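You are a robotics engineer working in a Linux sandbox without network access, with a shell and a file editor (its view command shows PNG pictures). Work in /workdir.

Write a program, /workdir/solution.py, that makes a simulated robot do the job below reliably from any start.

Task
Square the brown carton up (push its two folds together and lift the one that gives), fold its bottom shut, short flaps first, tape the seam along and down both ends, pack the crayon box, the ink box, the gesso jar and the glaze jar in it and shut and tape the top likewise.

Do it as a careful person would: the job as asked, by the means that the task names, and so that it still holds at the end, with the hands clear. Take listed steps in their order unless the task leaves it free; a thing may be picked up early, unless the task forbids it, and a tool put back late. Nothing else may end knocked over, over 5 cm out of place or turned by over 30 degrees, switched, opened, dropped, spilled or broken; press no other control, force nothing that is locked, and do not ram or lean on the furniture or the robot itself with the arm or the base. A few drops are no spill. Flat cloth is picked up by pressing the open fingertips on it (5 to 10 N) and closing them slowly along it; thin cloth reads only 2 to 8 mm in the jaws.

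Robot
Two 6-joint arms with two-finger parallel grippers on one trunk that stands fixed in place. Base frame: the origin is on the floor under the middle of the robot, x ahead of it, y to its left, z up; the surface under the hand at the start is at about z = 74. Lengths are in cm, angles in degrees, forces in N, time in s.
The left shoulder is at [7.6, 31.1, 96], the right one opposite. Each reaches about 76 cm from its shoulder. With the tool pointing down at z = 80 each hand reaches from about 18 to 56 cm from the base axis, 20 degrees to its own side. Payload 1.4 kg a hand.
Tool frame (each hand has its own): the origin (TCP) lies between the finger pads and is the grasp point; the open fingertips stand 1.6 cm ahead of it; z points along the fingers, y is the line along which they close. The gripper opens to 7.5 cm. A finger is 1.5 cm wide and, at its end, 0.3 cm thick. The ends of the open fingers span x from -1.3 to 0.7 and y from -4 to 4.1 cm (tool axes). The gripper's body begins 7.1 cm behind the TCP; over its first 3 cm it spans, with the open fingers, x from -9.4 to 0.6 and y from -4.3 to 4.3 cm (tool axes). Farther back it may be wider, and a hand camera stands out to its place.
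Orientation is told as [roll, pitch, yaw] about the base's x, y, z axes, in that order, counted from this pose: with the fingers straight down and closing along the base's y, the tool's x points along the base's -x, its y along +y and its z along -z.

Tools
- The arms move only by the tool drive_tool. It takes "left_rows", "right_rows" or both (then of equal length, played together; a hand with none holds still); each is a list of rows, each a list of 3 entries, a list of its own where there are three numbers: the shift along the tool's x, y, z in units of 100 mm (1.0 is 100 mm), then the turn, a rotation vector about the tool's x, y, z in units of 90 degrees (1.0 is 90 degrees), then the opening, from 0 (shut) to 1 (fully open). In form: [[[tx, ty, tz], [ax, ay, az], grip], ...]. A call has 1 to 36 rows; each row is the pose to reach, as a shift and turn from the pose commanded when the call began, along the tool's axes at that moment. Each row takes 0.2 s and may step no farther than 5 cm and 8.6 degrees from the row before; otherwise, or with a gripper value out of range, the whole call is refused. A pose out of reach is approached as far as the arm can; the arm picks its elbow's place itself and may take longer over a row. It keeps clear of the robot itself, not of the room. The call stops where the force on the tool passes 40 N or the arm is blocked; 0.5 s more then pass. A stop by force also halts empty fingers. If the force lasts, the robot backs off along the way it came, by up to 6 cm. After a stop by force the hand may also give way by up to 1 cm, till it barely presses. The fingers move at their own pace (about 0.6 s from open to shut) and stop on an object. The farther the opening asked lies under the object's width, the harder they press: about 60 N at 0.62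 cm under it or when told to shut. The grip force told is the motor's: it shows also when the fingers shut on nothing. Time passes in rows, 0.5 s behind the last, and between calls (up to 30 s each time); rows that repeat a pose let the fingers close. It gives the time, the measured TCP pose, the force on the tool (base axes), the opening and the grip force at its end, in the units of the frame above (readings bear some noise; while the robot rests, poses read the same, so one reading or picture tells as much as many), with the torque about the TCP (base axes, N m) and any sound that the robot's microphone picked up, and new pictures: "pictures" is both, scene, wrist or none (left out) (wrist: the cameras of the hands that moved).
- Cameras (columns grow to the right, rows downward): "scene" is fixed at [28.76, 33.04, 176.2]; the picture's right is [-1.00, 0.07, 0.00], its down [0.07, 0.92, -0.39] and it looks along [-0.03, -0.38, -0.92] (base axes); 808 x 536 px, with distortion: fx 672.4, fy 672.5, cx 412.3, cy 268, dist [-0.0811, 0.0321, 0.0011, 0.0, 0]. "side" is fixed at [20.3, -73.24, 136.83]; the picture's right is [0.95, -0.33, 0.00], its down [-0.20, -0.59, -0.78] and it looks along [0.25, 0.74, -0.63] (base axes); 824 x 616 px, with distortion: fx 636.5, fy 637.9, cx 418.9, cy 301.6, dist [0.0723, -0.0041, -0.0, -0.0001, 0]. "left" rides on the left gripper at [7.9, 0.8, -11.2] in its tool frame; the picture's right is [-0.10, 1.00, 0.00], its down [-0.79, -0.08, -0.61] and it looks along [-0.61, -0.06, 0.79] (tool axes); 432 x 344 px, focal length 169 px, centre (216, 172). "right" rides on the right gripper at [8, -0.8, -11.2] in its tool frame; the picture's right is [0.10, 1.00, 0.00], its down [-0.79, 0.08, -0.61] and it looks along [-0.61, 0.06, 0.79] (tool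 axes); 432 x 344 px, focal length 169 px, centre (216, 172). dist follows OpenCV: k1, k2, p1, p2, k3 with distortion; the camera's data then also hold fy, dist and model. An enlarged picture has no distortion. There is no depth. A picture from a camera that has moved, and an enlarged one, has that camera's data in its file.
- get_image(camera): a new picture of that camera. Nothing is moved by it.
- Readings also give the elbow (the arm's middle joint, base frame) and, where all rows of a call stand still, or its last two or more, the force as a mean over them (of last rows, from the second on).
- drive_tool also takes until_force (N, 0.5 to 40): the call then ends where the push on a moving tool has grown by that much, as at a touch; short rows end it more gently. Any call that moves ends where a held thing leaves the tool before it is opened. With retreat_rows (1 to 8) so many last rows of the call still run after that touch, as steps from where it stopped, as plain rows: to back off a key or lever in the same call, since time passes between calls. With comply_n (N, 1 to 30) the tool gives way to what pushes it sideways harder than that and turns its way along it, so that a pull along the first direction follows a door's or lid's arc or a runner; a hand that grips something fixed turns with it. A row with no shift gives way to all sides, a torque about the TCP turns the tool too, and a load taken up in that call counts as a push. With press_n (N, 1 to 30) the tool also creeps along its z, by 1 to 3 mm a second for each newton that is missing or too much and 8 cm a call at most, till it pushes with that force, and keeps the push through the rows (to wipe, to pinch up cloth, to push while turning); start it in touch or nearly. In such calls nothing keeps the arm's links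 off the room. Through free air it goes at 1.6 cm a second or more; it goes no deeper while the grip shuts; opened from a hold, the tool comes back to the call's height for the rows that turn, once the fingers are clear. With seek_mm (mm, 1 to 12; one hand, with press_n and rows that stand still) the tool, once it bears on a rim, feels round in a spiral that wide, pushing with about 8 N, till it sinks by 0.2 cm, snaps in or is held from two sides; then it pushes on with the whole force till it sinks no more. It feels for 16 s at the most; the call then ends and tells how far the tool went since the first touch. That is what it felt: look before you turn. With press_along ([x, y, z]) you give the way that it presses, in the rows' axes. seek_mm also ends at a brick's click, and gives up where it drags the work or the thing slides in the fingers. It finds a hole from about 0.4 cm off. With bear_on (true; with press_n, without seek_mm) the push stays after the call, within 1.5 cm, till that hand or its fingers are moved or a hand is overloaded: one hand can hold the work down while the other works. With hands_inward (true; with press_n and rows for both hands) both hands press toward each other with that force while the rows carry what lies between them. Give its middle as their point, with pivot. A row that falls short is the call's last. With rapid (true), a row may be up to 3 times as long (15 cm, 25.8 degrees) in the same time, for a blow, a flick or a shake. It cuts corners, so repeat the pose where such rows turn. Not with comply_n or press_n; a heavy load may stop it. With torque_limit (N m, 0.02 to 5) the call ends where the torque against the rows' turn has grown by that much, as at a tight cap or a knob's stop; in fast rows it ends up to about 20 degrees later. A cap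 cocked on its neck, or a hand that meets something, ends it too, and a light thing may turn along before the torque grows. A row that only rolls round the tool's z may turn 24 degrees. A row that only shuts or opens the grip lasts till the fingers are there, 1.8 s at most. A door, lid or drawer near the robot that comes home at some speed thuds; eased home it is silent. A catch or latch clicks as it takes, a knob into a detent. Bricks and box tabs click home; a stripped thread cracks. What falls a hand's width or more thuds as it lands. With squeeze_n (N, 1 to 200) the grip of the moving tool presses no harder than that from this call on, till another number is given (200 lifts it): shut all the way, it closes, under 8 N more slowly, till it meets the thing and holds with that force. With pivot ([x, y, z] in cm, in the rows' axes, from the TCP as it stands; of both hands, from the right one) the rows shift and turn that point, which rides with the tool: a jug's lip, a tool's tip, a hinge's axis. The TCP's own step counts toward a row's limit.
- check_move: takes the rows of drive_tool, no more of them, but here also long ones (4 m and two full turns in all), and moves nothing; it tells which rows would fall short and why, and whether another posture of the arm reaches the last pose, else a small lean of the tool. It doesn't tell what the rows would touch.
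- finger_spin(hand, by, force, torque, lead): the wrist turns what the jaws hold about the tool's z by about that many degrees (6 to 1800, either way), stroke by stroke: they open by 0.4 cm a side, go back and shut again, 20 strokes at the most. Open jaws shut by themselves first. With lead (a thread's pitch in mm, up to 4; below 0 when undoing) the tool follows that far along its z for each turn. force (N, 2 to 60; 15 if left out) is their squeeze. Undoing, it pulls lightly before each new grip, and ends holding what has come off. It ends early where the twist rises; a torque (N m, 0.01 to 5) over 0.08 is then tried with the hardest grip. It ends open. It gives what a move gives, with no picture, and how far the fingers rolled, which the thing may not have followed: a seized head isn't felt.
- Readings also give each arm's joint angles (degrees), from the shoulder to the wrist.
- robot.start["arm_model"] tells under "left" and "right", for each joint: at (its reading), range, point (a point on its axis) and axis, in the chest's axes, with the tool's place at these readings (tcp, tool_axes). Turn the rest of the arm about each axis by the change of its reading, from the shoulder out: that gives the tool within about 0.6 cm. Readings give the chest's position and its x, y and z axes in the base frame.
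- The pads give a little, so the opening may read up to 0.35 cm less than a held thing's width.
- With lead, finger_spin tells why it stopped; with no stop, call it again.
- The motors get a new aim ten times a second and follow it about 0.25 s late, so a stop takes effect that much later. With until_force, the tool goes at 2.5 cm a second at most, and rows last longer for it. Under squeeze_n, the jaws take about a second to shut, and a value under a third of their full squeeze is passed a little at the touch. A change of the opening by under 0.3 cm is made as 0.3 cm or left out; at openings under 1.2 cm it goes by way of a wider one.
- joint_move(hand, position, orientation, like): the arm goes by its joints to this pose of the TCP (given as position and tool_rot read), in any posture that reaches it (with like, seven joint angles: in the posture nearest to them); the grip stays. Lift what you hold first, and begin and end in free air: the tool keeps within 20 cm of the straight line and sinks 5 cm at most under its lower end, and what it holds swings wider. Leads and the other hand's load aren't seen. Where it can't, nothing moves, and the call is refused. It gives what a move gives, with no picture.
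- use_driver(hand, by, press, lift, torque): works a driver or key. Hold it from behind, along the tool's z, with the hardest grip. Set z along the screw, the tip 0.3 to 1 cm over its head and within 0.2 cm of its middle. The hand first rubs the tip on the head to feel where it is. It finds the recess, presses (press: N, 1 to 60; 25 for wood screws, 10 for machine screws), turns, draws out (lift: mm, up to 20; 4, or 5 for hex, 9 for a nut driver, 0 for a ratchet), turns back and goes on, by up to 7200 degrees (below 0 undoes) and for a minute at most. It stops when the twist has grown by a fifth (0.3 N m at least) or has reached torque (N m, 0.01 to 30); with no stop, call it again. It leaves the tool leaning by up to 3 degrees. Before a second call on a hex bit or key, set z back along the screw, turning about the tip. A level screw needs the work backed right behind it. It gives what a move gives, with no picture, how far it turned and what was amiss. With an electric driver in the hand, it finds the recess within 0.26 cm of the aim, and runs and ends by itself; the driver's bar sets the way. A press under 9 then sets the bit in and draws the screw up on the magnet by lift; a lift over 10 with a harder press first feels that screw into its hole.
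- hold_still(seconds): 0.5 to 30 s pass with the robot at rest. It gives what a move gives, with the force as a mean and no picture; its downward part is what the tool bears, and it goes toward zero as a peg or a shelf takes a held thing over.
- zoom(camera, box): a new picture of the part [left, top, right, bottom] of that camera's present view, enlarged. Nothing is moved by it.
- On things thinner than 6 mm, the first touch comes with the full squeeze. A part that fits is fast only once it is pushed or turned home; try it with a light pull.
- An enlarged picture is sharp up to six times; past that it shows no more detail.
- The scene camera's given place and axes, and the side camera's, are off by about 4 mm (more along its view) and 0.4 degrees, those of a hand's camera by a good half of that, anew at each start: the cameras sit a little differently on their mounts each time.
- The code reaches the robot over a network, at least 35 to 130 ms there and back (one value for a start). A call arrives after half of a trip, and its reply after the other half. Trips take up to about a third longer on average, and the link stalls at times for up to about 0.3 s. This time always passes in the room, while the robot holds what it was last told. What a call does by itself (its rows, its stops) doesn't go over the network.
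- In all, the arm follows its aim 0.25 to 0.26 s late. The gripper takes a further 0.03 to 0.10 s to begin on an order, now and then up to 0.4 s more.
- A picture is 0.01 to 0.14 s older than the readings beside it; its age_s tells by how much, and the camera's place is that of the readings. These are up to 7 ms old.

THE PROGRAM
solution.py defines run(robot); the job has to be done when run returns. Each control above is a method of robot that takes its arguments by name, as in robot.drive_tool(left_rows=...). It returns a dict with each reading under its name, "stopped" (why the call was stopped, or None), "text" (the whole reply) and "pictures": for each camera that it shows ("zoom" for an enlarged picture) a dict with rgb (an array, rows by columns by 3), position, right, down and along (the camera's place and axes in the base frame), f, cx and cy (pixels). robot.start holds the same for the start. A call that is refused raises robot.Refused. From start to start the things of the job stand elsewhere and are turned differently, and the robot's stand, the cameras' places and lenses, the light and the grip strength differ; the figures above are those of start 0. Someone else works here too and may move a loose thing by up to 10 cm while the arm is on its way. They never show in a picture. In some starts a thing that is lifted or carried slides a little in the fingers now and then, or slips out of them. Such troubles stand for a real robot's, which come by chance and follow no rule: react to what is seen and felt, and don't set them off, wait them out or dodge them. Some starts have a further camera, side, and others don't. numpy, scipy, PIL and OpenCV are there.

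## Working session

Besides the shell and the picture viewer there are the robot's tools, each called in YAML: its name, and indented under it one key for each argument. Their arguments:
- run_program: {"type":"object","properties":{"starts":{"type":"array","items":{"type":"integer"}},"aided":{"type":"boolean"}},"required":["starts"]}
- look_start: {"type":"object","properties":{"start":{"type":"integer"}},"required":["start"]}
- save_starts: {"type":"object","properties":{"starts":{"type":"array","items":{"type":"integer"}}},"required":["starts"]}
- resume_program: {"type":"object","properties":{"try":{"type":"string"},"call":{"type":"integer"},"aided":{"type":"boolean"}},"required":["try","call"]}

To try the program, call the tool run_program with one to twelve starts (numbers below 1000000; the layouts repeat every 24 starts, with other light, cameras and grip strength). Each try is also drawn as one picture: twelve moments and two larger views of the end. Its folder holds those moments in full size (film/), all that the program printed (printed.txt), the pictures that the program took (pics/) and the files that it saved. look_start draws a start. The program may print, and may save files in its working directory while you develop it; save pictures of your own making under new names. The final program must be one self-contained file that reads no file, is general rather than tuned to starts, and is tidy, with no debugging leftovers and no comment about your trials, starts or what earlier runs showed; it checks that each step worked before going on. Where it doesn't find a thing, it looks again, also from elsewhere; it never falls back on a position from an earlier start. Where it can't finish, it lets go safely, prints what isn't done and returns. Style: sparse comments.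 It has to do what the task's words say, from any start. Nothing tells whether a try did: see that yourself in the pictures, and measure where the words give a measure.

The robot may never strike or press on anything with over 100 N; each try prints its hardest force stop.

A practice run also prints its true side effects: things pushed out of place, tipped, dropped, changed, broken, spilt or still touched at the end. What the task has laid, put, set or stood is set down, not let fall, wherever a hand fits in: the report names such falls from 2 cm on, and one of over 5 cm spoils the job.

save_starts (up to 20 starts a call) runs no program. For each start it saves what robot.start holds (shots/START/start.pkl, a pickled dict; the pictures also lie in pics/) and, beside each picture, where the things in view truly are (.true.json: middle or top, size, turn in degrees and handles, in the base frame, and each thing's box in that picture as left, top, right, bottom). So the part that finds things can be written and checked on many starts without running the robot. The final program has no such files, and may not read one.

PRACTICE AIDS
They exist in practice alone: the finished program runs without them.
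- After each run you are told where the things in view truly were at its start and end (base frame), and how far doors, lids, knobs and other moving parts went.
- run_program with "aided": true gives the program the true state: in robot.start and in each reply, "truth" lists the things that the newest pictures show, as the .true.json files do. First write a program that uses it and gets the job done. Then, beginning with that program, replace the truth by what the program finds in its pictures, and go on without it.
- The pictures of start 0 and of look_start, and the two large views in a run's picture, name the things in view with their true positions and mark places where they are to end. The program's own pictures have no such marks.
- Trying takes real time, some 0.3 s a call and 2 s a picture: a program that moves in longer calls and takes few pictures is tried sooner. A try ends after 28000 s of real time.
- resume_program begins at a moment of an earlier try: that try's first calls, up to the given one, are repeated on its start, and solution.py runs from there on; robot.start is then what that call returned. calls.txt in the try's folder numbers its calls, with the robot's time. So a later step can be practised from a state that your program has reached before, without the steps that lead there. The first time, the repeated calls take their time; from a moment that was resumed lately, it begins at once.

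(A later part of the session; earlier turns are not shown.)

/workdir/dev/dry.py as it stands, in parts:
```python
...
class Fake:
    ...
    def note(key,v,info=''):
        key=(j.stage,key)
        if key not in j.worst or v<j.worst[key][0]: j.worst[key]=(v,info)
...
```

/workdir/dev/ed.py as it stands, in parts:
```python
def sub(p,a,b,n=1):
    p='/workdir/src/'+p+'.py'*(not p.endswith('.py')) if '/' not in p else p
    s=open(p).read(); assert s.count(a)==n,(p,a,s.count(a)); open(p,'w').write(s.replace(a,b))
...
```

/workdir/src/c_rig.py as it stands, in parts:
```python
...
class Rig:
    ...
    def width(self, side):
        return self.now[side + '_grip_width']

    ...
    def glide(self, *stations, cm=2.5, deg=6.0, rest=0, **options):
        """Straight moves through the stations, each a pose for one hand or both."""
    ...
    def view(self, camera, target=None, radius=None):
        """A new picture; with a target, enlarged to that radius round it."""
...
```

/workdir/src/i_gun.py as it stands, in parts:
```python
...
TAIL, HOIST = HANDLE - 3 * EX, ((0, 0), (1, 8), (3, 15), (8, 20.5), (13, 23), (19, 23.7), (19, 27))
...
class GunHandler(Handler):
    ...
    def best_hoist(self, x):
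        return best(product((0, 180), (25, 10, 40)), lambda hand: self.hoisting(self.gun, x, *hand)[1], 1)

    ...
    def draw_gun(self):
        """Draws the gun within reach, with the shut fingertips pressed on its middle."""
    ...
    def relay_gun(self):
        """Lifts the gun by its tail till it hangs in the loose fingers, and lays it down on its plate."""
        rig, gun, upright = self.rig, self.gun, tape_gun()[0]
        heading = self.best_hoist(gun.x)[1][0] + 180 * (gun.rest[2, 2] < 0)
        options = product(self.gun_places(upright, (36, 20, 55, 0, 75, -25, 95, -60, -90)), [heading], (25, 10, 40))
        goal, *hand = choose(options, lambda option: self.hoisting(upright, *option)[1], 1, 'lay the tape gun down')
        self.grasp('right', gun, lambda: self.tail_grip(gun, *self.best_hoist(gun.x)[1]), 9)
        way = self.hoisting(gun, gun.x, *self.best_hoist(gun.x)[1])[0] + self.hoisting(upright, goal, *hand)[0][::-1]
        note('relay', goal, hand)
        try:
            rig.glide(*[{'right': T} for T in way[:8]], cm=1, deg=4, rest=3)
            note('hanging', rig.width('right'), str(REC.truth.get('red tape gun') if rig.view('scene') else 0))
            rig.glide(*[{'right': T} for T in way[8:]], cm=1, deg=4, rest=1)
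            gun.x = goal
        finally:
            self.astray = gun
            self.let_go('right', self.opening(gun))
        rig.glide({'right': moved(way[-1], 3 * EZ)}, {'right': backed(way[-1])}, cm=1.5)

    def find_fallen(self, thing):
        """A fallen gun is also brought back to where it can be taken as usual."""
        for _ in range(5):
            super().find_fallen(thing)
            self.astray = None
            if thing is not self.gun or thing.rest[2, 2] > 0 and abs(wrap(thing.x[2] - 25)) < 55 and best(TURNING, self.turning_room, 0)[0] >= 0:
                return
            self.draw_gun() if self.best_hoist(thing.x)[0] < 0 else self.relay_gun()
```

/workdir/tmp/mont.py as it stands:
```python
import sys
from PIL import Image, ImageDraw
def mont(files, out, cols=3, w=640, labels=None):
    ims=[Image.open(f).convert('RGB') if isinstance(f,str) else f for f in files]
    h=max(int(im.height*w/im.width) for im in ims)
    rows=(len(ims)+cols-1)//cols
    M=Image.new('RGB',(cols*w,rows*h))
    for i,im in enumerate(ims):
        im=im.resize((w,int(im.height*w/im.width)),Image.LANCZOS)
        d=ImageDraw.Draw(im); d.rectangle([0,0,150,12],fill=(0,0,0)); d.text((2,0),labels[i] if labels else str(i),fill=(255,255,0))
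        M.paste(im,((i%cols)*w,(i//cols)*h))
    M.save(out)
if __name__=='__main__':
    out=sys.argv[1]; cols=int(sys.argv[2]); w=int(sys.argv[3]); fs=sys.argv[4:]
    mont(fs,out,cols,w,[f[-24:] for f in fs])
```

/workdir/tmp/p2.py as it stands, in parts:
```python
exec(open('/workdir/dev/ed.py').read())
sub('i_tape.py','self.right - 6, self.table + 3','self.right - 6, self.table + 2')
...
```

```bash
cd /workdir; cat src/h_hold.py src/i_tape.py src/k_job.py
```

```text
# ---------------------------------------------------------------- picking up and setting down

# The middle of what the pads hold a low thing by.
PAD = np.array([-0.3, 0, 0.6])


def backed(T):
    """The pose from which a grip is approached."""
    return moved(T, 4 * EZ - 4 * T[:3, 2])


class Handler(Folder):
    astray = None

    def __init__(self, robot):
        super().__init__(robot)
        self.held = {}

    def opening(self, thing):
        return min(1.0, (thing.width + 3.2) / SPAN)

    def grip_room(self, side, thing, grip, blocks, x=None):
        T = thing.frame(x) @ grip
        above = carried(T, PALM)[:, 2] - PALM[:, 3] - self.table
        return min(above.min(), self.merit(side, [T, backed(T), moved(T, 8 * EZ)], blocks, self.opening(thing), load=PALM[:0]))

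    def hold(self, side, thing, grip):
        self.held[side], self.astray = (thing, grip), None
        self.rig.load[side] = carried(inv(grip), thing.balls)
        self.rig.weight[side] = thing.weight[0] * EZ, at(inv(grip), thing.weight[1])

    def unload(self, side):
        self.held.pop(side, None)
        self.rig.load[side], self.rig.weight[side] = None, (ZERO, ZERO)

    def holds(self, side):
        return side in self.held and self.rig.width(side) > self.held[side][0].width - 1.2

    def check_hold(self, side):
        if not self.holds(side):
            raise Trouble(f'the {self.held[side][0].name} slipped out of the fingers')

    def grasp(self, side, thing, pick_grip, squeeze=200):
        """Shuts the jaws on a thing; pick_grip() gives the hand's pose in its frame, for where it is now."""
        rig = self.rig
        self.park(OTHER[side])
        rig.grip[side] = self.opening(thing)
        self.hover(thing, lambda: {side: backed(thing.frame() @ pick_grip())})
        grip = pick_grip()
        T = thing.frame() @ grip
        rig.glide({side: backed(T)}, {side: moved(T, 2.5 * EZ)}, cm=1.5, rest=1)
        above, self.astray = rig.tcp(side), thing
        rig.glide({side: T}, cm=1, rest=1)
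        if apart(above, rig.tcp(side))[0] < 1.85:
            raise Trouble(f'the fingers came down on the {thing.name}')
        rig.settle({side: T}, {side: TIP}, 0.15)
        if not -0.7 < rig.jaws(side, 0.0, squeeze_n=squeeze) - thing.width < 0.9:
            raise Trouble(f'the fingers missed the {thing.name}')
        self.hold(side, thing, grip)
        return grip

    def lift(self, side):
        T = self.rig.aim(side)
        self.rig.glide({side: moved(T, 2 * EZ)}, cm=0.4, deg=2, rest=1)
        self.check_hold(side)
        self.rig.glide({side: moved(T, 8 * EZ)}, cm=1.5)
        self.check_hold(side)

    def let_go(self, side, opening):
        self.unload(side)
        self.rig.glide({side: self.rig.tcp(side)}, rest=1)
        self.rig.jaws(side, opening)

    def set_down(self, side, x=None):
        """Sets what the hand holds on the table, by default where it came from, if need be turned a little."""
        rig, (thing, grip) = self.rig, self.held[side]
        places = [(thing.x if x is None else x) + [0, 0, turn, 0] for turn in (0, 4, -4, 8, -8, 14, -14)]
        x = best(places, lambda x: self.grip_room(side, thing, grip, [], x), 0.3)[1]
        T = thing.frame(x) @ grip
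        self.travel(side, moved(T, 8 * EZ))
        rig.glide({side: moved(T, 2 * EZ)}, cm=1.5)
        self.check_hold(side)
        rig.glide({side: moved(T, -0.3 * EZ)}, cm=0.4, rest=1)
        self.let_go(side, self.opening(thing))
        thing.x = x
        rig.glide({side: moved(T, 3 * EZ)}, {side: backed(T)}, cm=1.5)

    def recover(self):
        """Frees both hands, backs them away from what they may touch, and finds what has got away from them."""
        for side, (thing, grip) in list(self.held.items()):
            if not self.holds(side):
                thing.x[:2], self.astray = (self.rig.stop[side] @ inv(grip))[:2, 3], thing
                self.unload(side)
        self.withdraw()
        for side in list(self.held):
            self.set_down(side)
        thing, self.astray = self.astray, None
        if thing:
            self.find_fallen(thing)

    def find_fallen(self, thing):
        self.rig.wait(2)
        for swerve in (0, 40, -30):
            views = self.look_round(np.r_[thing.x[:2], self.table], 32, swerve)
            self.carton.x = self.carton.fit(views, 6, 9)[0]
            fits = []
            for way in ways_of(thing):
                way.x = thing.x.copy()
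                way.x, quality = self.fit(way, views, *((18, 180) if thing is self.gun else (14, 90)))
                fits.append((quality, way))
            quality, found = max(fits, key=lambda entry: entry[0])
            note('fallen', [(way.x, q) for q, way in fits])
            if quality > 1.5 * FOUND:
                return vars(thing).update(vars(found))
            if thing in self.loose and self.inside(thing):
                return self.loose.remove(thing)
        self.see(thing)

    def inside(self, thing):
        """Whether the thing is seen in the carton: at rest on its floor, or else by its colour."""
        floor = Thing.frame(self.carton)
        self.park('left')
        self.watch('right', floor[:3, 3], bearing(self.rig.arm['right'].base - floor[:3, 3]), (3, 10))
        view, walls = self.rig.view('right', floor[:3, 3], 16), self.carton.parts()
        for way in ways_of(thing):
            way.x = self.carton.x[:4] + [0, 0, 90, 0.5]
            edge, colour, _ = way.shape(way.fit([view], 9, 90, walls)[0], walls).quality([view])
            note('inside', thing.name, edge, colour)
            if edge > 1.5 * FOUND and colour > -0.5:
                return True
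        X, Y = np.mgrid[-7.5:8:0.5, -10.5:11:0.5]
        return (view.sample(view.colour(thing.colour), at(floor, np.dstack([X, Y, np.full(X.shape, 3.5)]))) > 0).sum() / 4 > 12


# ---------------------------------------------------------------- taping

# Where the roller's middle runs, from the middle of the seam, and how hard it has to press for the tape to stick.
END, TOP, LOW, PRESS = LENGTH / 2 + BOARD + ROLLER_RADIUS, BOARD + ROLLER_RADIUS, -7.0, 5.0


class Taper(GunHandler):
    def gauge_gun(self):
        """Measures how the gun sits in the hand, as the cameras see it."""
        T, (gun, grip) = self.rig.tcp('right'), self.held['right']
        place = lambda x: T @ nudge([0, 0, 0, 0, x[6], 0]) @ inv(grip) @ nudge(x[:6])
        build = lambda x: Shape([(solid, place(x)) for solid in gun.solids], self.carton.parts())
        views = self.look(place(np.zeros(7))[:3, 3], 20)
        slips = [[along, 0, down, 0, 0, 0, turn] for along in (0, 1, -1) for down in (0, -0.8, -1.6, -2.4) for turn in (0, -5, 5)]
        x = max(slips, key=lambda x: build(np.array(x, float)).score(views, 0.5)[0])
        x = refine(build, x, views, [1, 1, 1, 3, 3, 3, 4])
        note('gauge', x, np.array(build(x).quality(views)), len(views))
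        if build(x).quality(views)[0] < FOUND or norm(at(inv(place(x)), T[:3, 3]) - grip[:3, 3]) > 1.4:
            raise Trouble('the tape gun does not sit well in the hand')
        self.hold('right', gun, inv(place(x)) @ T)

    def roller(self, rim, grip, y, z, lean, force=(0, 0)):
        """The right hand with the roller at y, z from the middle of the seam, the handle leaning the way of the tape."""
        T = rim @ pose([0, y, z], rot(EX, -lean) @ axes(-EX, -EZ)) @ pose(-ROLLER) @ grip
        return self.push('right', T, rim[:3, 1:3] @ force, at(inv(grip), ROLLER))

    def astride(self, rim, z, force=0.0):
        """The open left hand on both long flaps."""
        return self.push('left', rim @ tool([0, 5 + 0.4 * max(z - 7, 0), z], -90, 55, point=HEEL), -force * EZ, HEEL)

    def aside(self, rim, z, force=0.0):
        """The shut left hand on the carton's far left corner, out of the gun's way."""
        return self.push('left', rim @ tool([6.5, 8, z], -140, 50, twist=-30, point=HEEL), -force * EZ, HEEL)

    def taping_room(self, spot):
        rim, left, blocks = self.carton.rim(spot), self.rig.arm['left'], self.neighbours(self.carton, self.gun)
        lefts = [self.aside(rim, 0), self.aside(rim, 3), self.aside(rim, 0, 22), self.astride(rim, 11), self.astride(rim, 0, 18)]
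        stations = [(-END - 5, LOW, 0), (-END, LOW, 0, (PRESS, 0)), (-END - 0.5, 0.5, 0), (-END - 2.5, 4, 15),
                    (END + 1.6, TOP, 55), (END + 1.6, -2, 55), (END + 10, LOW, 5)]
        rights = [self.roller(rim, WORKING, *station) for station in stations]
        holder = left.balls(left.joints(lefts[0]))
        return min(self.merit('left', lefts, blocks), self.merit('right', rights, [], 0.3, holder + [0, 0, 0, 3]),
                   self.merit('right', rights, blocks, 0.3, holder, carried(inv(WORKING), self.gun.balls)))

    def taping_spot(self, tilt):
        """Where the carton can be taped, and drawn to by its far flap."""
        blocks = self.neighbours(self.carton)
        pinches = lambda spot: [self.flap_pinch(self.carton.rim(spot), FAR, tilt, 42, out) for out in (0, 6)]
        room = lambda spot: min(self.taping_room(spot), self.merit('left', pinches(spot), blocks))
        return choose(self.spots(False, *TAPING), room, 1, 'tape the carton')

    def tape(self):
        """Runs tape up the right end, along the seam and down the left end, while the left hand holds the carton down."""
        rig, carton = self.rig, self.carton
        roller = lambda *where: {'right': self.roller(carton.rim(), self.held['right'][1], *where)}
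        astride = lambda *where: {'left': self.astride(carton.rim(), *where)}
        aside = lambda *where: {'left': self.aside(carton.rim(), *where)}
        roller_is = lambda: at(inv(carton.rim()) @ rig.tcp('right') @ inv(self.held['right'][1]), ROLLER)[1:]

        def bear_down(hand, force):
            rig.glide(hand(3), cm=1.5)
            rig.glide(hand(2, 3), hand(BOARD, force), cm=0.7, rest=1)
            note('hold', at(inv(carton.rim()) @ rig.tcp('left'), HEEL))
            if abs(at(inv(carton.rim()) @ rig.tcp('left'), HEEL)[2]) > 1:
                raise Trouble('the left hand does not bear on the flaps')

        def set_roller(y, z, lean, force):
            rig.glide(roller(y, z, lean), roller(y, z, lean, force), cm=0.5, deg=2, rest=2)
            note('set', roller_is(), rig.heard)
            if norm(roller_is() - (y, z)) > 2.2:
                raise Trouble('the roller does not bear on the carton')
            return roller_is()

        def roll(*stations):
            rig.glide(*[roller(*station) for station in stations], cm=0.6, deg=2.5, rest=1)
            note('rolled', roller_is(), rig.heard)
            self.check_hold('right')
            if 'rip' not in rig.heard:
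                raise Trouble('the tape does not stick')

        low = -5.2 if self.taped else LOW
        self.make_room(self.taping_room, TAPING, -1)
        self.take_gun()
        rig.grip['left'] = 1.0
        self.hover(carton, lambda: {**astride(11), **roller(-END - 5, low, 0)})
        self.gauge_gun()
        rig.glide(astride(7), cm=1.5)
        bear_down(astride, 18)
        try:
            rig.glide(roller(-END - 1.5, low, 0), cm=1.5)
            y = set_roller(-END, low, 0, (PRESS, 0))[0]
            roll((y, low, 0, (PRESS, 0)), (y, -0.7, 0, (PRESS, 0)))
            rig.glide(roller(y, 0, 0, (1.5, 0)), roller(y, TOP + 0.3, 8), roller(-LENGTH / 2 + 1, TOP + 0.6, 0), cm=0.6, deg=2)
            z = set_roller(-LENGTH / 2 + 1, TOP, 0, (0, -1.5 * PRESS))[1]
            roll((-LENGTH / 2 + 1, z, 0, (0, -1.5 * PRESS)), (-3, z, 0, (0.5, -1.5 * PRESS)))
            rig.glide(astride(BOARD), astride(3), cm=1.5)
            rig.grip['left'] = 0.0
            bear_down(aside, 22)
            roll((4, z, 30, (0.5, -1.3 * PRESS)), (LENGTH / 2 - 1, z, 55, (0.5, -PRESS)))
            rig.glide(roller(LENGTH / 2, z, 55, (0.5, -1)), roller(END + 1.6, z, 55), roller(END + 1.6, -2, 55), cm=0.6, deg=2, rest=2)
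            y = set_roller(END, -2, 55, (-PRESS, -0.5))[0]
            roll((y, -2, 55, (-PRESS, -0.5)), (y, low, 55, (-PRESS, -0.5)))
            for out in range(0, 13, 2):
                rig.glide(roller(END + out, low, max(55 - 5 * out, 0)), cm=0.7, deg=3)
                if 'snap' in rig.heard:
                    break
            note('cut', out, rig.heard)
            carton.x[5:] = 90
        finally:
            self.leave_carton()
        self.set_down('right')

    def seam_taped(self):
        """Whether the flaps lie flat, and no stretch of the seam or of its ends is seen to be bare."""
        carton = self.carton
        views = self.inspect()
        carton.scan(views, LONG, (90, 58, 50, 42, 34))
        if carton.x[5 + FAR] < 90:
            carton.x[[5 + flap for flap in SHORT]] = 70
            return False
        carton.x[5:] = 90
        right_end = at(carton.rim(), -END * EY)
        self.watch('right', right_end, carton.x[2] - 135, (45, 55, 35), 45)
        views = views + [self.rig.view('right', right_end, 15)]
        stretches = [((0, y, BOARD), EZ) for y in np.linspace(-9.5, 9.5, 7)]
        stretches += [((0, end * (LENGTH / 2 + BOARD), z), end * EY) for end in (1, -1) for z in (-1.2, -3)]
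        seen = np.full(len(stretches), np.nan)
        for view in views:
            rim, redness = carton.rim(carton.fit([view], 1.4, 0)[0]), np.log(cv2.blur(view.rgb, (5, 5)) + 5.0) @ [1, 0, -1]
            for i, (p, normal) in enumerate(stretches):
                P = at(rim, [p + off * normal + np.outer([-4.2, -1.1, 1.1, 4.2], EX) for off in (0, 0.4, -0.4)])
                if unit(view.eye - P[0, 1]) @ rim[:3, :3] @ normal > 0.25 and view.sample(view.unhidden(), P).min() > 0.9:
                    # Tape is redder than the card on both sides of it.
                    card, tape, more_tape, more_card = view.sample(redness, P).T
                    seen[i] = np.fmax(seen[i], np.minimum(tape - card, more_tape - more_card).max())
        note('tape', seen)
        return not (seen < 0.12).any()

    def leave_carton(self):
        """Takes the gun off whichever face it is on, so far that the tape is cut, and lifts the left hand."""
        rig, rim, grip = self.rig, self.carton.rim(), self.held['right'][1]
        roller = lambda *where: {'right': self.roller(rim, grip, *where)}
        gun = inv(rim) @ rig.tcp('right') @ inv(grip)
        (_, y, z), lean = at(gun, ROLLER), max(bearing(-gun[2:0:-1, 0]), 15)
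        y += 2 * np.sign(y) * (abs(y) > LENGTH / 2)
        rig.glide({'right': rig.tcp('right')}, roller(y, z, lean), cm=1)
        rig.glide({'left': rig.tcp('left')}, {'left': backed(rig.tcp('left'))}, cm=1.5)
        self.park('left')
        rig.glide(roller(y, 4, lean), roller(0, 10, 10), cm=2)


# ---------------------------------------------------------------- the job

class Job(Packer):
    def insist(self, act):
        """Repeats an action that does no harm when done again, until it runs through."""
        for _ in range(2):
            try:
                return act()
            except Trouble as trouble:
                print(f'Once more: {trouble}.')
                self.withdraw()
        return act()

    def achieve(self, act, done, tries=4):
        """Repeats an action until a look shows that it has worked."""
        for _ in range(tries):
            try:
                act()
            except Trouble as trouble:
                print(f'Trying again: {trouble}.')
                self.insist(self.recover)
            if self.insist(done):
                return
        raise Trouble('it did not work in several tries')

    def square_up(self):
        def done():
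            self.inspect(corner=True)
            return abs(self.carton.x[4] - 90) < 8
        self.achieve(self.square, done)

    def straighten(self):
        def done():
            self.inspect()
            return abs(self.carton.x[2]) < 15
        self.achieve(lambda: self.turn(self.spots(self.carton.lying), False), done)

    def tip(self, spots=None):
        carton, before = self.carton, deepcopy(self.carton)

        def act():
            if abs(carton.x[2]) > 15:
                self.straighten()
            before.x = carton.x.copy()
            self.turn(spots() if spots else self.spots(not carton.lying), True)

        def done():
            views = self.look_round(carton.shape().middle, 30)
            for guess in (carton, before):
                guess.x = guess.fit(views, 11, 60)[0]
            note('tip', carton.shape().explains(views), before.shape().explains(views))
            if before.shape().explains(views) > carton.shape().explains(views):
                carton.x, carton.lying, carton.lower = before.x.copy(), before.lying, before.lower
            self.see(carton, 2, views)
            return carton.lying != before.lying
        self.achieve(act, done)

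    def stand_up(self):
        self.tip(self.packing_spots)

    def short_flaps(self):
        def done():
            self.inspect(SHORT)
            return min(self.carton.x[5 + flap] for flap in SHORT) > 50
        self.achieve(self.fold_short_flaps, done)

    def near_flap(self):
        def done():
            self.inspect(LONG)
            return self.carton.x[5 + NEAR] > 33
        self.achieve(lambda: self.fold_long_flap(NEAR), done)

    def far_flap(self):
        def done():
            self.inspect(LONG)
            return self.carton.x[5 + FAR] > 33
        self.achieve(lambda: self.fold_long_flap(FAR, self.taping_spot), done)

    def seal(self):
        self.achieve(self.tape, self.seam_taped, 8)
        self.taped = True

    def pack_next(self):
        count = len(self.loose)
        self.achieve(lambda: self.pack(self.loose[0]), lambda: len(self.loose) < count, 8)

    def return_gun(self):
        def done():
            self.see(self.gun)
            shift, turn = apart(self.gun.frame(), self.gun.frame(self.gun_home))
            return shift < 2 and turn < 10
        self.achieve(lambda: self.slide_gun(lambda: self.gun_home), done)
        self.park(*SIGN)

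    def give_up(self):
        for tidy in (self.recover, self.return_gun if self.gun_home is not None else lambda: self.park(*SIGN)):
            try:
                tidy()
            except (Trouble, self.rig.robot.Refused) as trouble:
                print(f'While letting go: {trouble}.')


STEPS = [('find the things', Job.survey), ('square the carton up', Job.square_up), ('turn its bottom up', Job.tip),
         ('fold the short bottom flaps', Job.short_flaps), ('fold the near bottom flap', Job.near_flap), ('fold the far bottom flap', Job.far_flap),
         ('tape the bottom', Job.seal), ('set the carton straight', Job.straighten), ('lay it on its side', Job.tip), ('stand it up', Job.stand_up),
         *[(f'pack the {name}', Job.pack_next) for name in SLOTS],
         ('fold the short top flaps', Job.short_flaps), ('fold the near top flap', Job.near_flap), ('fold the far top flap', Job.far_flap),
         ('tape the top', Job.seal), ('put the tape gun back', Job.return_gun)]


def run(robot):
    job = Job(robot)
    for count, (_, step) in enumerate(STEPS):
        try:
            step(job)
        except (Trouble, robot.Refused) as trouble:
            print(f'Giving up: {trouble}. Not done: {", ".join(what for what, _ in STEPS[count:])}.')
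            return job.give_up()
    print('The carton is packed and taped.')
```

```bash
cd /workdir; cat dev/mk2.py dev/h_drop.py dev/h_frac.py dev/h_drop2.py dev/h_rec.py dev/final.py dev/dryall.sh; cat dev/dry.py
```

```text
"""mk2.py LAST [RUN FIRST] [extra.py]"""
import sys,glob,pickle,base64
a=[x for x in sys.argv[1:] if not x.endswith('.py')]; ex=[x for x in sys.argv[1:] if x.endswith('.py')]
src=''.join(open(f).read() for f in sorted(glob.glob('/workdir/src/*.py')))+open('/workdir/dev/tail.py').read()+''.join('\n\n'+open(f).read() for f in ex)
last=int(a[0]); first=base=0; state=''
if len(a)>1:
    run=glob.glob(f'/workdir/runs/{a[1]}*')[0]; first=int(a[2])
    base,blob=pickle.load(open(run+'/log.pkl','rb'))['marks'][first]; state=base64.b64encode(blob).decode()
    print('resume',run.split('/')[-1],'call',base)
open('/workdir/solution.py','w').write(src+f'\nFIRST, LAST, BASE, STATE = {first}, {last}, {base}, {state!r}\n')
compile(open('/workdir/solution.py').read(),'solution.py','exec')
FRACTIONS = []
class Done(BaseException): pass
def _drop_play(self, steps, **o):
    who = [fr.name for fr in traceback.extract_stack()[-5:-1]]
    if self.load['right'] is not None and len(self.load['right']) > 10 and 'travel' in who and 'right' in steps[0] and len(steps) > 15 and DROPS:
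        f = DROPS.pop(0); k = int(f * (len(steps) - 2))
        _play0(self, steps[:k]); say('DROP', f, k, self.tcp('right')[:3, 3])
        self.grip['right'] = 0.36
        _play0(self, steps[k:k + 4] + steps[min(k + 3, len(steps) - 1):][:1] * 3)
        self.stop['right'] = self.tcp('right'); self.grip['right'] = 0.0
        _play0(self, [{'right': self.aim('right')}] * 3)
        raise Trouble('hook drop')
    return _play0(self, steps, **o)
_play0, Rig.play = Rig.play, _drop_play
DROPS = []
GUESS = 57, -33
def _go(job):
    DROPS.append(FRAC)
    rim = job.carton.rim()
    job.travel('left', job.astride(rim, 11))
    try: job.travel('right', job.roller(rim, WORKING, -END - 5, LOW, 0))
    except Trouble as t: say(t)
    job.rig.wait(2)
STEPS[7] = ('drop', _go)
def extra(job):
    job.unload('right'); job.park('left', 'right'); job.rig.view('scene', np.array([52., -42, 74]), 30)
    job.look_round(np.array([52., -42, 74]), 25)
    say('TRUE', REC.truth.get('red tape gun'), 'leaflet', job.leaflet.x, 'carton', job.carton.x[:3], 'mat', job.mat.ravel())
def _go(job):
    job.astray = job.gun; job.gun.x[:2] = GUESS
    job.insist(job.recover)
    say('TRUE', REC.truth.get('red tape gun'), job.gun.x)
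STEPS[8] = ('recover', _go)
"""Builds the clean solution.py."""
import glob,re,ast
parts=[open(f).read().strip('\n') for f in sorted(glob.glob('/workdir/src/*.py'))]
src='\n\n\n'.join(parts)+'\n'
src=re.sub(r'(?m)^ *note(\(| = ).*\n','',src)
src=re.sub(r'\n{4,}','\n\n\n',src)
assert 'note' not in src
ast.parse(src)
open('/workdir/solution.py','w').write(src)
print(len(src.splitlines()),'lines; longest',max(map(len,src.splitlines())))
#!/bin/bash
# dryall.sh LAST layouts...
L=$1; shift; ks=${@:-$(seq 0 23)}
export OMP_NUM_THREADS=1 OPENBLAS_NUM_THREADS=1
echo $ks | tr ' ' '\n' | xargs -P 2 -I{} sh -c "python3 /workdir/dev/dry.py $L {} > /workdir/tmp/dry_{}.txt 2>&1"
for k in $ks; do cat /workdir/tmp/dry_$k.txt; done | sed "s/'//g; s/<lambda>, //; s/, glide\]/]/; s/\.0,/,/g; s/    stage/   /"
"""Kinematic dry run: dry.py LAST layouts..."""
exec(open('/workdir/dev/lib.py').read())
import traceback
START=pickle.load(open('/workdir/shots/0/start.pkl','rb')); LAY=pickle.load(open('/workdir/tmp/layouts.pkl','rb'))
class Fake:
    class Refused(Exception): pass
    start=START
    def __init__(self): self.rows=0; self.calls=0
choose0=choose
def dry_job(k):
    f=Fake(); j=Job(f); rig=j.rig; j.worst={}; j.stage=0; j.trace=[]
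    j.table,j.front,j.right=LAY[k]['table'],LAY[k]['front'],LAY[k].get('right',LAY[k]['x']['tape gun'][1]-4)
    for t in [j.carton,j.gun,j.leaflet]+j.loose: t.x=LAY[k]['x'][t.name].copy()
    ly=j.leaflet.x[1]; j.mat=np.array([[j.front,ly-36],[j.front+36,ly+37.5]]); j.right=ly-36
    rig.sent={s:rig.arm[s].to_readings(PARK[s]) for s in SIGN}; rig.free=dict(PARK); rig.aims=dict(PARK); rig.grip=dict.fromkeys(SIGN,0.0)
    rig.tcp=lambda s:rig.free[s]; rig.fake_width={}
    rig.width=lambda s:max(rig.grip[s]*SPAN,rig.fake_width.get(s,0.3))
    rig.wait=lambda s:None
    def note(key,v,info=''):
        key=(j.stage,key)
        if key not in j.worst or v<j.worst[key][0]: j.worst[key]=(v,info)
    def play(steps,**o):
        n=len(steps); f.rows+=n+3; f.calls+=1; rig.heard='rip'+'snap'*(sys._getframe(2).f_locals.get('out',0)>=6)
        who=[fr.name for fr in traceback.extract_stack()[-5:-1]]
        for i,step in enumerate(steps):
            for s,T in step.items():
                rig.free[s]=rig.aims[s]=T; q=rig.arm[s].joints(T); note('margin '+s[0],rig.arm[s].margin(q),[q.round().tolist(),who[-3:]])
            if i%2==0 or i==n-1:
                B={s:rig.balls(s) for s in SIGN}; note('arms',ball_gap(B['left'],B['right']),who[-2:])
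                for s in step:
                    note('leaflet',j.board().gap(B[s]),who[-3:]); note('trunk',min(b.gap(B[s][:-5]) for b in TRUNK)); U=rig.balls(s,False); note('table',(U[14:,2]-U[14:,3]).min()-j.table+0.3,who[-3:])
                    if not set(who[-3:-1])&{'grasp','let_go','slide_gun','settle','jaws','set_down','lift'}:
                        for t in j.loose+[j.gun]:
                            if t not in [h[0] for h in j.held.values()]: note(t.name[:4],j.shapes(t).gap(B[s]),who[-3:])
                    if who[-2]=='travel' or 'leave_carton' in who: note('carton',j.shapes(j.carton).gap(B[s][B[s][:,3]>1.05]),who[-4:])
        j.trace.append((j.stage,dict(rig.free),dict(rig.grip),j.carton.x.copy()))
    cache={}
    def shapes(t):
        key=(t.name,tuple(t.x),getattr(t,'lying',0),str(getattr(t,'lower',0)))
        if key not in cache: cache[key]=t.shape()
        return cache[key]
    j.shapes=shapes
    rig.play=play; j.see=lambda *a,**k:[]; j.look=lambda *a,**k:[]
    j.inspect=lambda *a,**k:j.look_round(j.carton.shape().middle,28)
    j.inside=lambda t:(1,j.park('left'),j.watch('right',np.r_[j.carton.x[:2],j.table],bearing(rig.arm['right'].base-np.r_[j.carton.x[:2],0]),(3,10)),note('peer',2-norm(rig.camera_pose('right')[:2,3]-j.carton.x[:2])/4)); j.seam_taped=lambda:(j.inspect(),j.watch('right',at(j.carton.rim(),-END*EY),j.carton.x[2]-135,(45,55,35),45),note('end',unit(rig.camera_pose('right')[:3,3]-at(j.carton.rim(),-11*EY))@-j.carton.rim()[:3,1]))
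    turn=j.turn; j.turn=lambda g,t:(j.grasps.append('lturn%d'%j.stage) if not t and j.stage!=7 else 0,turn(g,t))
    j.fake=f; j.gauge_gun=lambda:None
    grasp=j.grasp
    def grasp2(side,thing,grip):
        rig.fake_width[side]=thing.width; j.grasps.append(side[0]+':'+thing.name[:3]); return grasp(side,thing,grip)
    unload=j.unload
    def unload2(side):
        unload(side); rig.fake_width[side]=0.3
    j.grasp,j.unload=grasp2,unload2; j.grasps=[]
    sd=j.set_down
    def sd2(side,x=None):
        if side=='left': j.grasps.append('l>%d,%d(%d)'%(x[0],x[1],j.inland(x)))
        return sd(side,x)
    j.set_down=sd2
    def choose2(options,merit,enough,what):
        o=choose0(options,merit,enough,what)
        if what!='look': note(what,merit(o),np.round(np.hstack(o),0).astype(int).tolist() if not isinstance(o,np.ndarray) or o.ndim==1 else '')
        return o
    globals()['choose']=choose2
    # no softness here: the aim is the pose
    for s in SIGN: rig.arm[s].pushing=lambda T,*l:T
    j.achieve=lambda act,done,*k:(act(),j.inspect() if 'tip' in done.__qualname__ else done())
    return j
def report(j,limits={'end':0.2,'margin l':4,'margin r':4,'arms':1.5,'table':0.3}):
    for (st,key),(v,info) in j.worst.items():
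        if v<limits.get(key,0.3): print('    stage',st,key,'%.1f'%v,info)
if __name__=='__main__':
    last=int(sys.argv[1])
    for k in map(int,sys.argv[2:] or LAY):
        j=dry_job(k); t0=time.time()
        if os.path.exists('/workdir/dev/dry_patch.py'): exec(open('/workdir/dev/dry_patch.py').read())
        try:
            spots=[]
            for j.stage in range(1,min(last+1,len(STEPS))):
                STEPS[j.stage][1](j)
                if j.stage in (2,5,9,16): spots.append(j.carton.x[:3].round().astype(int).tolist())
        except Trouble as e: print('  TROUBLE',j.stage,e)
        print(k,'calls',j.fake.calls,'time %.0f'%(j.fake.rows*0.2),'cpu %.0f'%(time.time()-t0),str(spots).replace(' ',''),*[g for g in j.grasps if g[0]=='l']); report(j)
```

```bash
cd /workdir; cp -r src tmp/src_bak9; cat > tmp/e.py <<'EOF'
exec(open('/workdir/dev/ed.py').read())
sub('i_gun', """            rig.glide(*[{'right': T} for T in way[:8]], cm=1, deg=4, rest=3)
            note('hanging', rig.width('right'), str(REC.truth.get('red tape gun') if rig.view('scene') else 0))
            rig.glide(*[{'right': T} for T in way[8:]], cm=1, deg=4, rest=1)
""", """            rig.glide(*[{'right': T} for T in way[:len(HOIST) + 1]], cm=1, deg=4, rest=3)
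            rig.glide(*[{'right': T} for T in way[len(HOIST) + 1:]], cm=1, deg=4, rest=1)
""")
sub('i_gun', """            self.draw_gun() if self.best_hoist(thing.x)[0] < 0 else self.relay_gun()
""", """            if self.best_hoist(thing.x)[0] < 0:
                self.draw_gun()
            else:
                self.relay_gun()
""")
EOF
cat dev/ed.py; python3 tmp/e.py; sed -i 's/def grasp2(side,thing,grip):/def grasp2(side,thing,grip,*a):/; s/return grasp(side,thing,grip)/return grasp(side,thing,grip,*a)/' dev/dry.py; cat dev/lib.py | head -30; time dev/dryall.sh 18
```

```text
def sub(p,a,b,n=1):
    p='/workdir/src/'+p+'.py'*(not p.endswith('.py')) if '/' not in p else p
    s=open(p).read(); assert s.count(a)==n,(p,a,s.count(a)); open(p,'w').write(s.replace(a,b))
def between(p,a,b,new):
    p='/workdir/src/'+p+'.py'*(not p.endswith('.py')) if '/' not in p else p
    s=open(p).read(); i=s.index(a); j=s.index(b,i+1) if b else len(s); open(p,'w').write(s[:i]+new+s[j:])
import glob,os,sys,pickle,time,json
for f in sorted(glob.glob('/workdir/src/*.py')): exec(compile(open(f).read(),f,'exec'))
from PIL import Image, ImageDraw
sys.path.insert(0,'/workdir/tmp')
from mont import mont
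np.set_printoptions(suppress=True, precision=2, linewidth=200)
def load(run):
    run=glob.glob(f'/workdir/runs/{run}*')[0] if not run.startswith('/') else run
    L=pickle.load(open(run+'/log.pkl','rb')); V=[]
    for d in L['views']:
        v=View(dict(d['pic'],rgb=cv2.imdecode(np.frombuffer(d['png'],np.uint8),1)),d['T'],d['robot']); v.tag,v.call,v.truth=d['tag'],d['call'],d['truth']; v.extra=d.get('extra'); V.append(v)
    return L,V
def plan_rgb(v,T,x0,x1,y0,y1,step):
    X,Y=np.meshgrid(np.arange(x0,x1,step),np.arange(y1,y0,-step))
    uv=v.pixels(at(T,np.dstack([X,Y,0*X]))).astype(np.float32)
    return cv2.remap(v.rgb,uv[...,0],uv[...,1],cv2.INTER_CUBIC)
def gridded(img,x0,y1,step,every=2):
    im=Image.fromarray(img); d=ImageDraw.Draw(im,'RGBA')
    for x in range(int(np.ceil(x0/every))*every,int(x0+img.shape[1]*step),every):
        c=(x-x0)/step; d.line([c,0,c,im.height],fill=(255,255,0,70)); d.text((c+2,2),f'{x}',fill=(0,0,255))
    for y in range(int(y1//every)*every,int(y1-img.shape[0]*step),-every):
        r=(y1-y)/step; d.line([0,r,im.width,r],fill=(255,255,0,70)); d.text((2,r),f'{y}',fill=(0,0,255))
    return im
def overlay(v,shapes,margin=25,crop=True,colour=(255,0,255)):
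    im=Image.fromarray(v.rgb); U=[v.pixels(s.edges[s.visible(s.edges,v.eye)]) for s in shapes]; A=np.vstack(U)
    lo=np.maximum(A.min(0)-margin,0) if crop else np.zeros(2); hi=np.minimum(A.max(0)+margin,v.size) if crop else v.size
    if (hi-lo).min()<8: lo,hi=np.zeros(2),v.size
    m=(lo+hi)/2; h=max((hi-lo)[0]/4,(hi-lo)[1]/3); lo=np.round(m-[2*h,1.5*h]); hi=np.round(m+[2*h,1.5*h])
    k=640/(hi-lo)[0]; im=im.crop((*lo,*hi)).resize((640,480),Image.BICUBIC); d=ImageDraw.Draw(im)
    for u in A: c=(u+0.5-lo)*k; d.ellipse([*(c-1.1),*(c+1.1)],fill=colour)
0 calls 318 time 810 cpu 13 [[40,-12,0],[37,-22,35],[40,-22,10],[37,-20,35]] l:ink l>40,3(17)
    9 take the carton 0.2 [40, -22, 10]
    9 margin r 3.2 [[-21, 6, 172, -41, 25, -35.0], [turn]]
1 calls 332 time 825 cpu 10 [[41,-12,0],[41,-16,45],[43,-19,20],[41,-16,45]] l:cra l>47,15(6) l:ink l>47,6(14)
    1 gess -0.1 [square]
    1 tape 0.1 [square]
2 calls 332 time 823 cpu 9 [[46,-12,0],[46,-16,50],[45,-20,15],[46,-16,45]] l:cra l>52,0(14) l:ink l>55,3(17)
    1 tape 0.1 [square]
    6 end 0.0 
3 calls 332 time 821 cpu 10 [[41,-12,0],[41,-16,45],[44,-18,20],[41,-13,45]] l:cra l>41,6(8) l:ink l>41,6(8)
4 calls 360 time 894 cpu 10 [[46,-12,0],[46,-16,45],[44,-19,20],[46,-13,50]] l:cra l>43,3(5) l:ink l>46,3(8) l:ges l>43,3(5) l:gla l>43,3(5)
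    6 end 0.1 
5 calls 318 time 791 cpu 9 [[41,-13,0],[40,-16,45],[41,-20,10],[40,-16,40]] l:gla l>39,3(11)
    1 tape -0.1 [square]
6 calls 332 time 827 cpu 10 [[41,-12,0],[41,-16,45],[43,-19,20],[40,-16,40]] l:cra l>49,3(17) l:ink l>49,6(17)
    1 gess -0.6 [square]
7 calls 318 time 792 cpu 9 [[41,-14,0],[40,-16,45],[40,-22,10],[40,-16,40]] l:ink l>44,6(10)
    1 gess -0.6 [square]
8 calls 332 time 832 cpu 12 [[46,-19,0],[46,-22,50],[45,-24,10],[46,-16,45]] l:cra l>55,-3(14) l:ink l>55,6(5)
    1 cray -0.2 [square]
    1 gess -0.5 [square]
    1 tape 0.1 [square]
    6 end 0.0 
9 calls 332 time 819 cpu 10 [[42,-12,0],[42,-16,45],[43,-19,20],[42,-14,45]] l:cra l>45,6(11) l:ink l>45,6(11)
    1 gess -0.6 [square]
    1 tape -0.1 [square]
10 calls 346 time 859 cpu 12 [[42,-12,0],[42,-16,45],[44,-18,20],[42,-14,45]] l:cra l>39,6(5) l:ink l>39,6(5) l:ges l>39,3(5)
    1 tape -0.4 [square]
11 calls 332 time 827 cpu 9 [[42,-14,0],[42,-16,45],[42,-20,10],[42,-16,45]] l:cra l>48,3(13) l:ink l>48,3(13)
12 calls 318 time 796 cpu 9 [[43,-16,0],[41,-16,45],[40,-22,10],[41,-16,45]] l:ink l>42,3(12)
13 calls 318 time 794 cpu 9 [[41,-12,0],[41,-16,45],[42,-20,10],[41,-16,45]] l:ink l>40,3(11)
    1 cray 0.3 [square]
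14 calls 332 time 833 cpu 10 [[45,-12,0],[45,-16,45],[44,-19,20],[45,-14,45]] l:cra l>42,3(5) l:ink l>45,3(8)
15 calls 318 time 789 cpu 10 [[41,-12,0],[41,-16,45],[45,-18,20],[40,-14,45]] l:ink l>39,6(11)
    1 gess -0.3 [square]
    11 margin r 3.6 [[16, 33, 66, 84, 55, -95.0], [hover, travel, travel]]
16 calls 346 time 854 cpu 9 [[41,-12,0],[41,-16,45],[43,-19,15],[41,-14,45]] l:cra l>41,3(8) l:ink l>41,3(8) l:ges l>41,3(8)
    1 cray 0.2 [square]
17 calls 318 time 795 cpu 8 [[41,-13,0],[41,-16,45],[42,-20,15],[41,-16,45]] l:gla l>41,3(8)
    1 cray -0.2 [square]
    1 ink  -1.0 [square]
    1 tape 0.0 [square]
18 calls 332 time 829 cpu 10 [[47,-12,0],[47,-16,50],[43,-19,20],[47,-14,50]] l:cra l>50,3(11) l:ink l>50,6(11)
    1 gess -0.4 [square]
    1 tape 0.1 [square]
    6 end 0.0 
19 calls 304 time 764 cpu 8 [[41,-19,0],[41,-20,50],[41,-22,10],[41,-16,45]]
    1 tape -0.6 [square]
    6 end 0.1 
20 calls 332 time 819 cpu 10 [[41,-12,0],[41,-16,45],[44,-19,15],[41,-16,45]] l:cra l>39,3(11) l:ink l>39,3(11)
21 calls 332 time 823 cpu 12 [[46,-18,0],[46,-20,45],[45,-24,10],[46,-16,45]] l:cra l>52,9(6) l:ink l>52,9(6)
    1 take the folds 0.1 [-4, 22, 35]
    1 gess -0.0 [square]
    6 end 0.0 
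22 calls 346 time 857 cpu 10 [[41,-12,0],[41,-16,45],[44,-18,20],[41,-14,45]] l:cra l>41,3(8) l:ink l>50,6(17) l:gla l>41,3(8)
    1 gess -0.1 [square]
    1 tape -0.4 [square]
23 calls 318 time 795 cpu 8 [[42,-13,0],[42,-16,45],[42,-20,10],[42,-16,45]] l:ink l>48,3(12)
    1 gess -0.3 [square]
real	2m1.421s
user	3m58.022s
sys	0m0.932s
```

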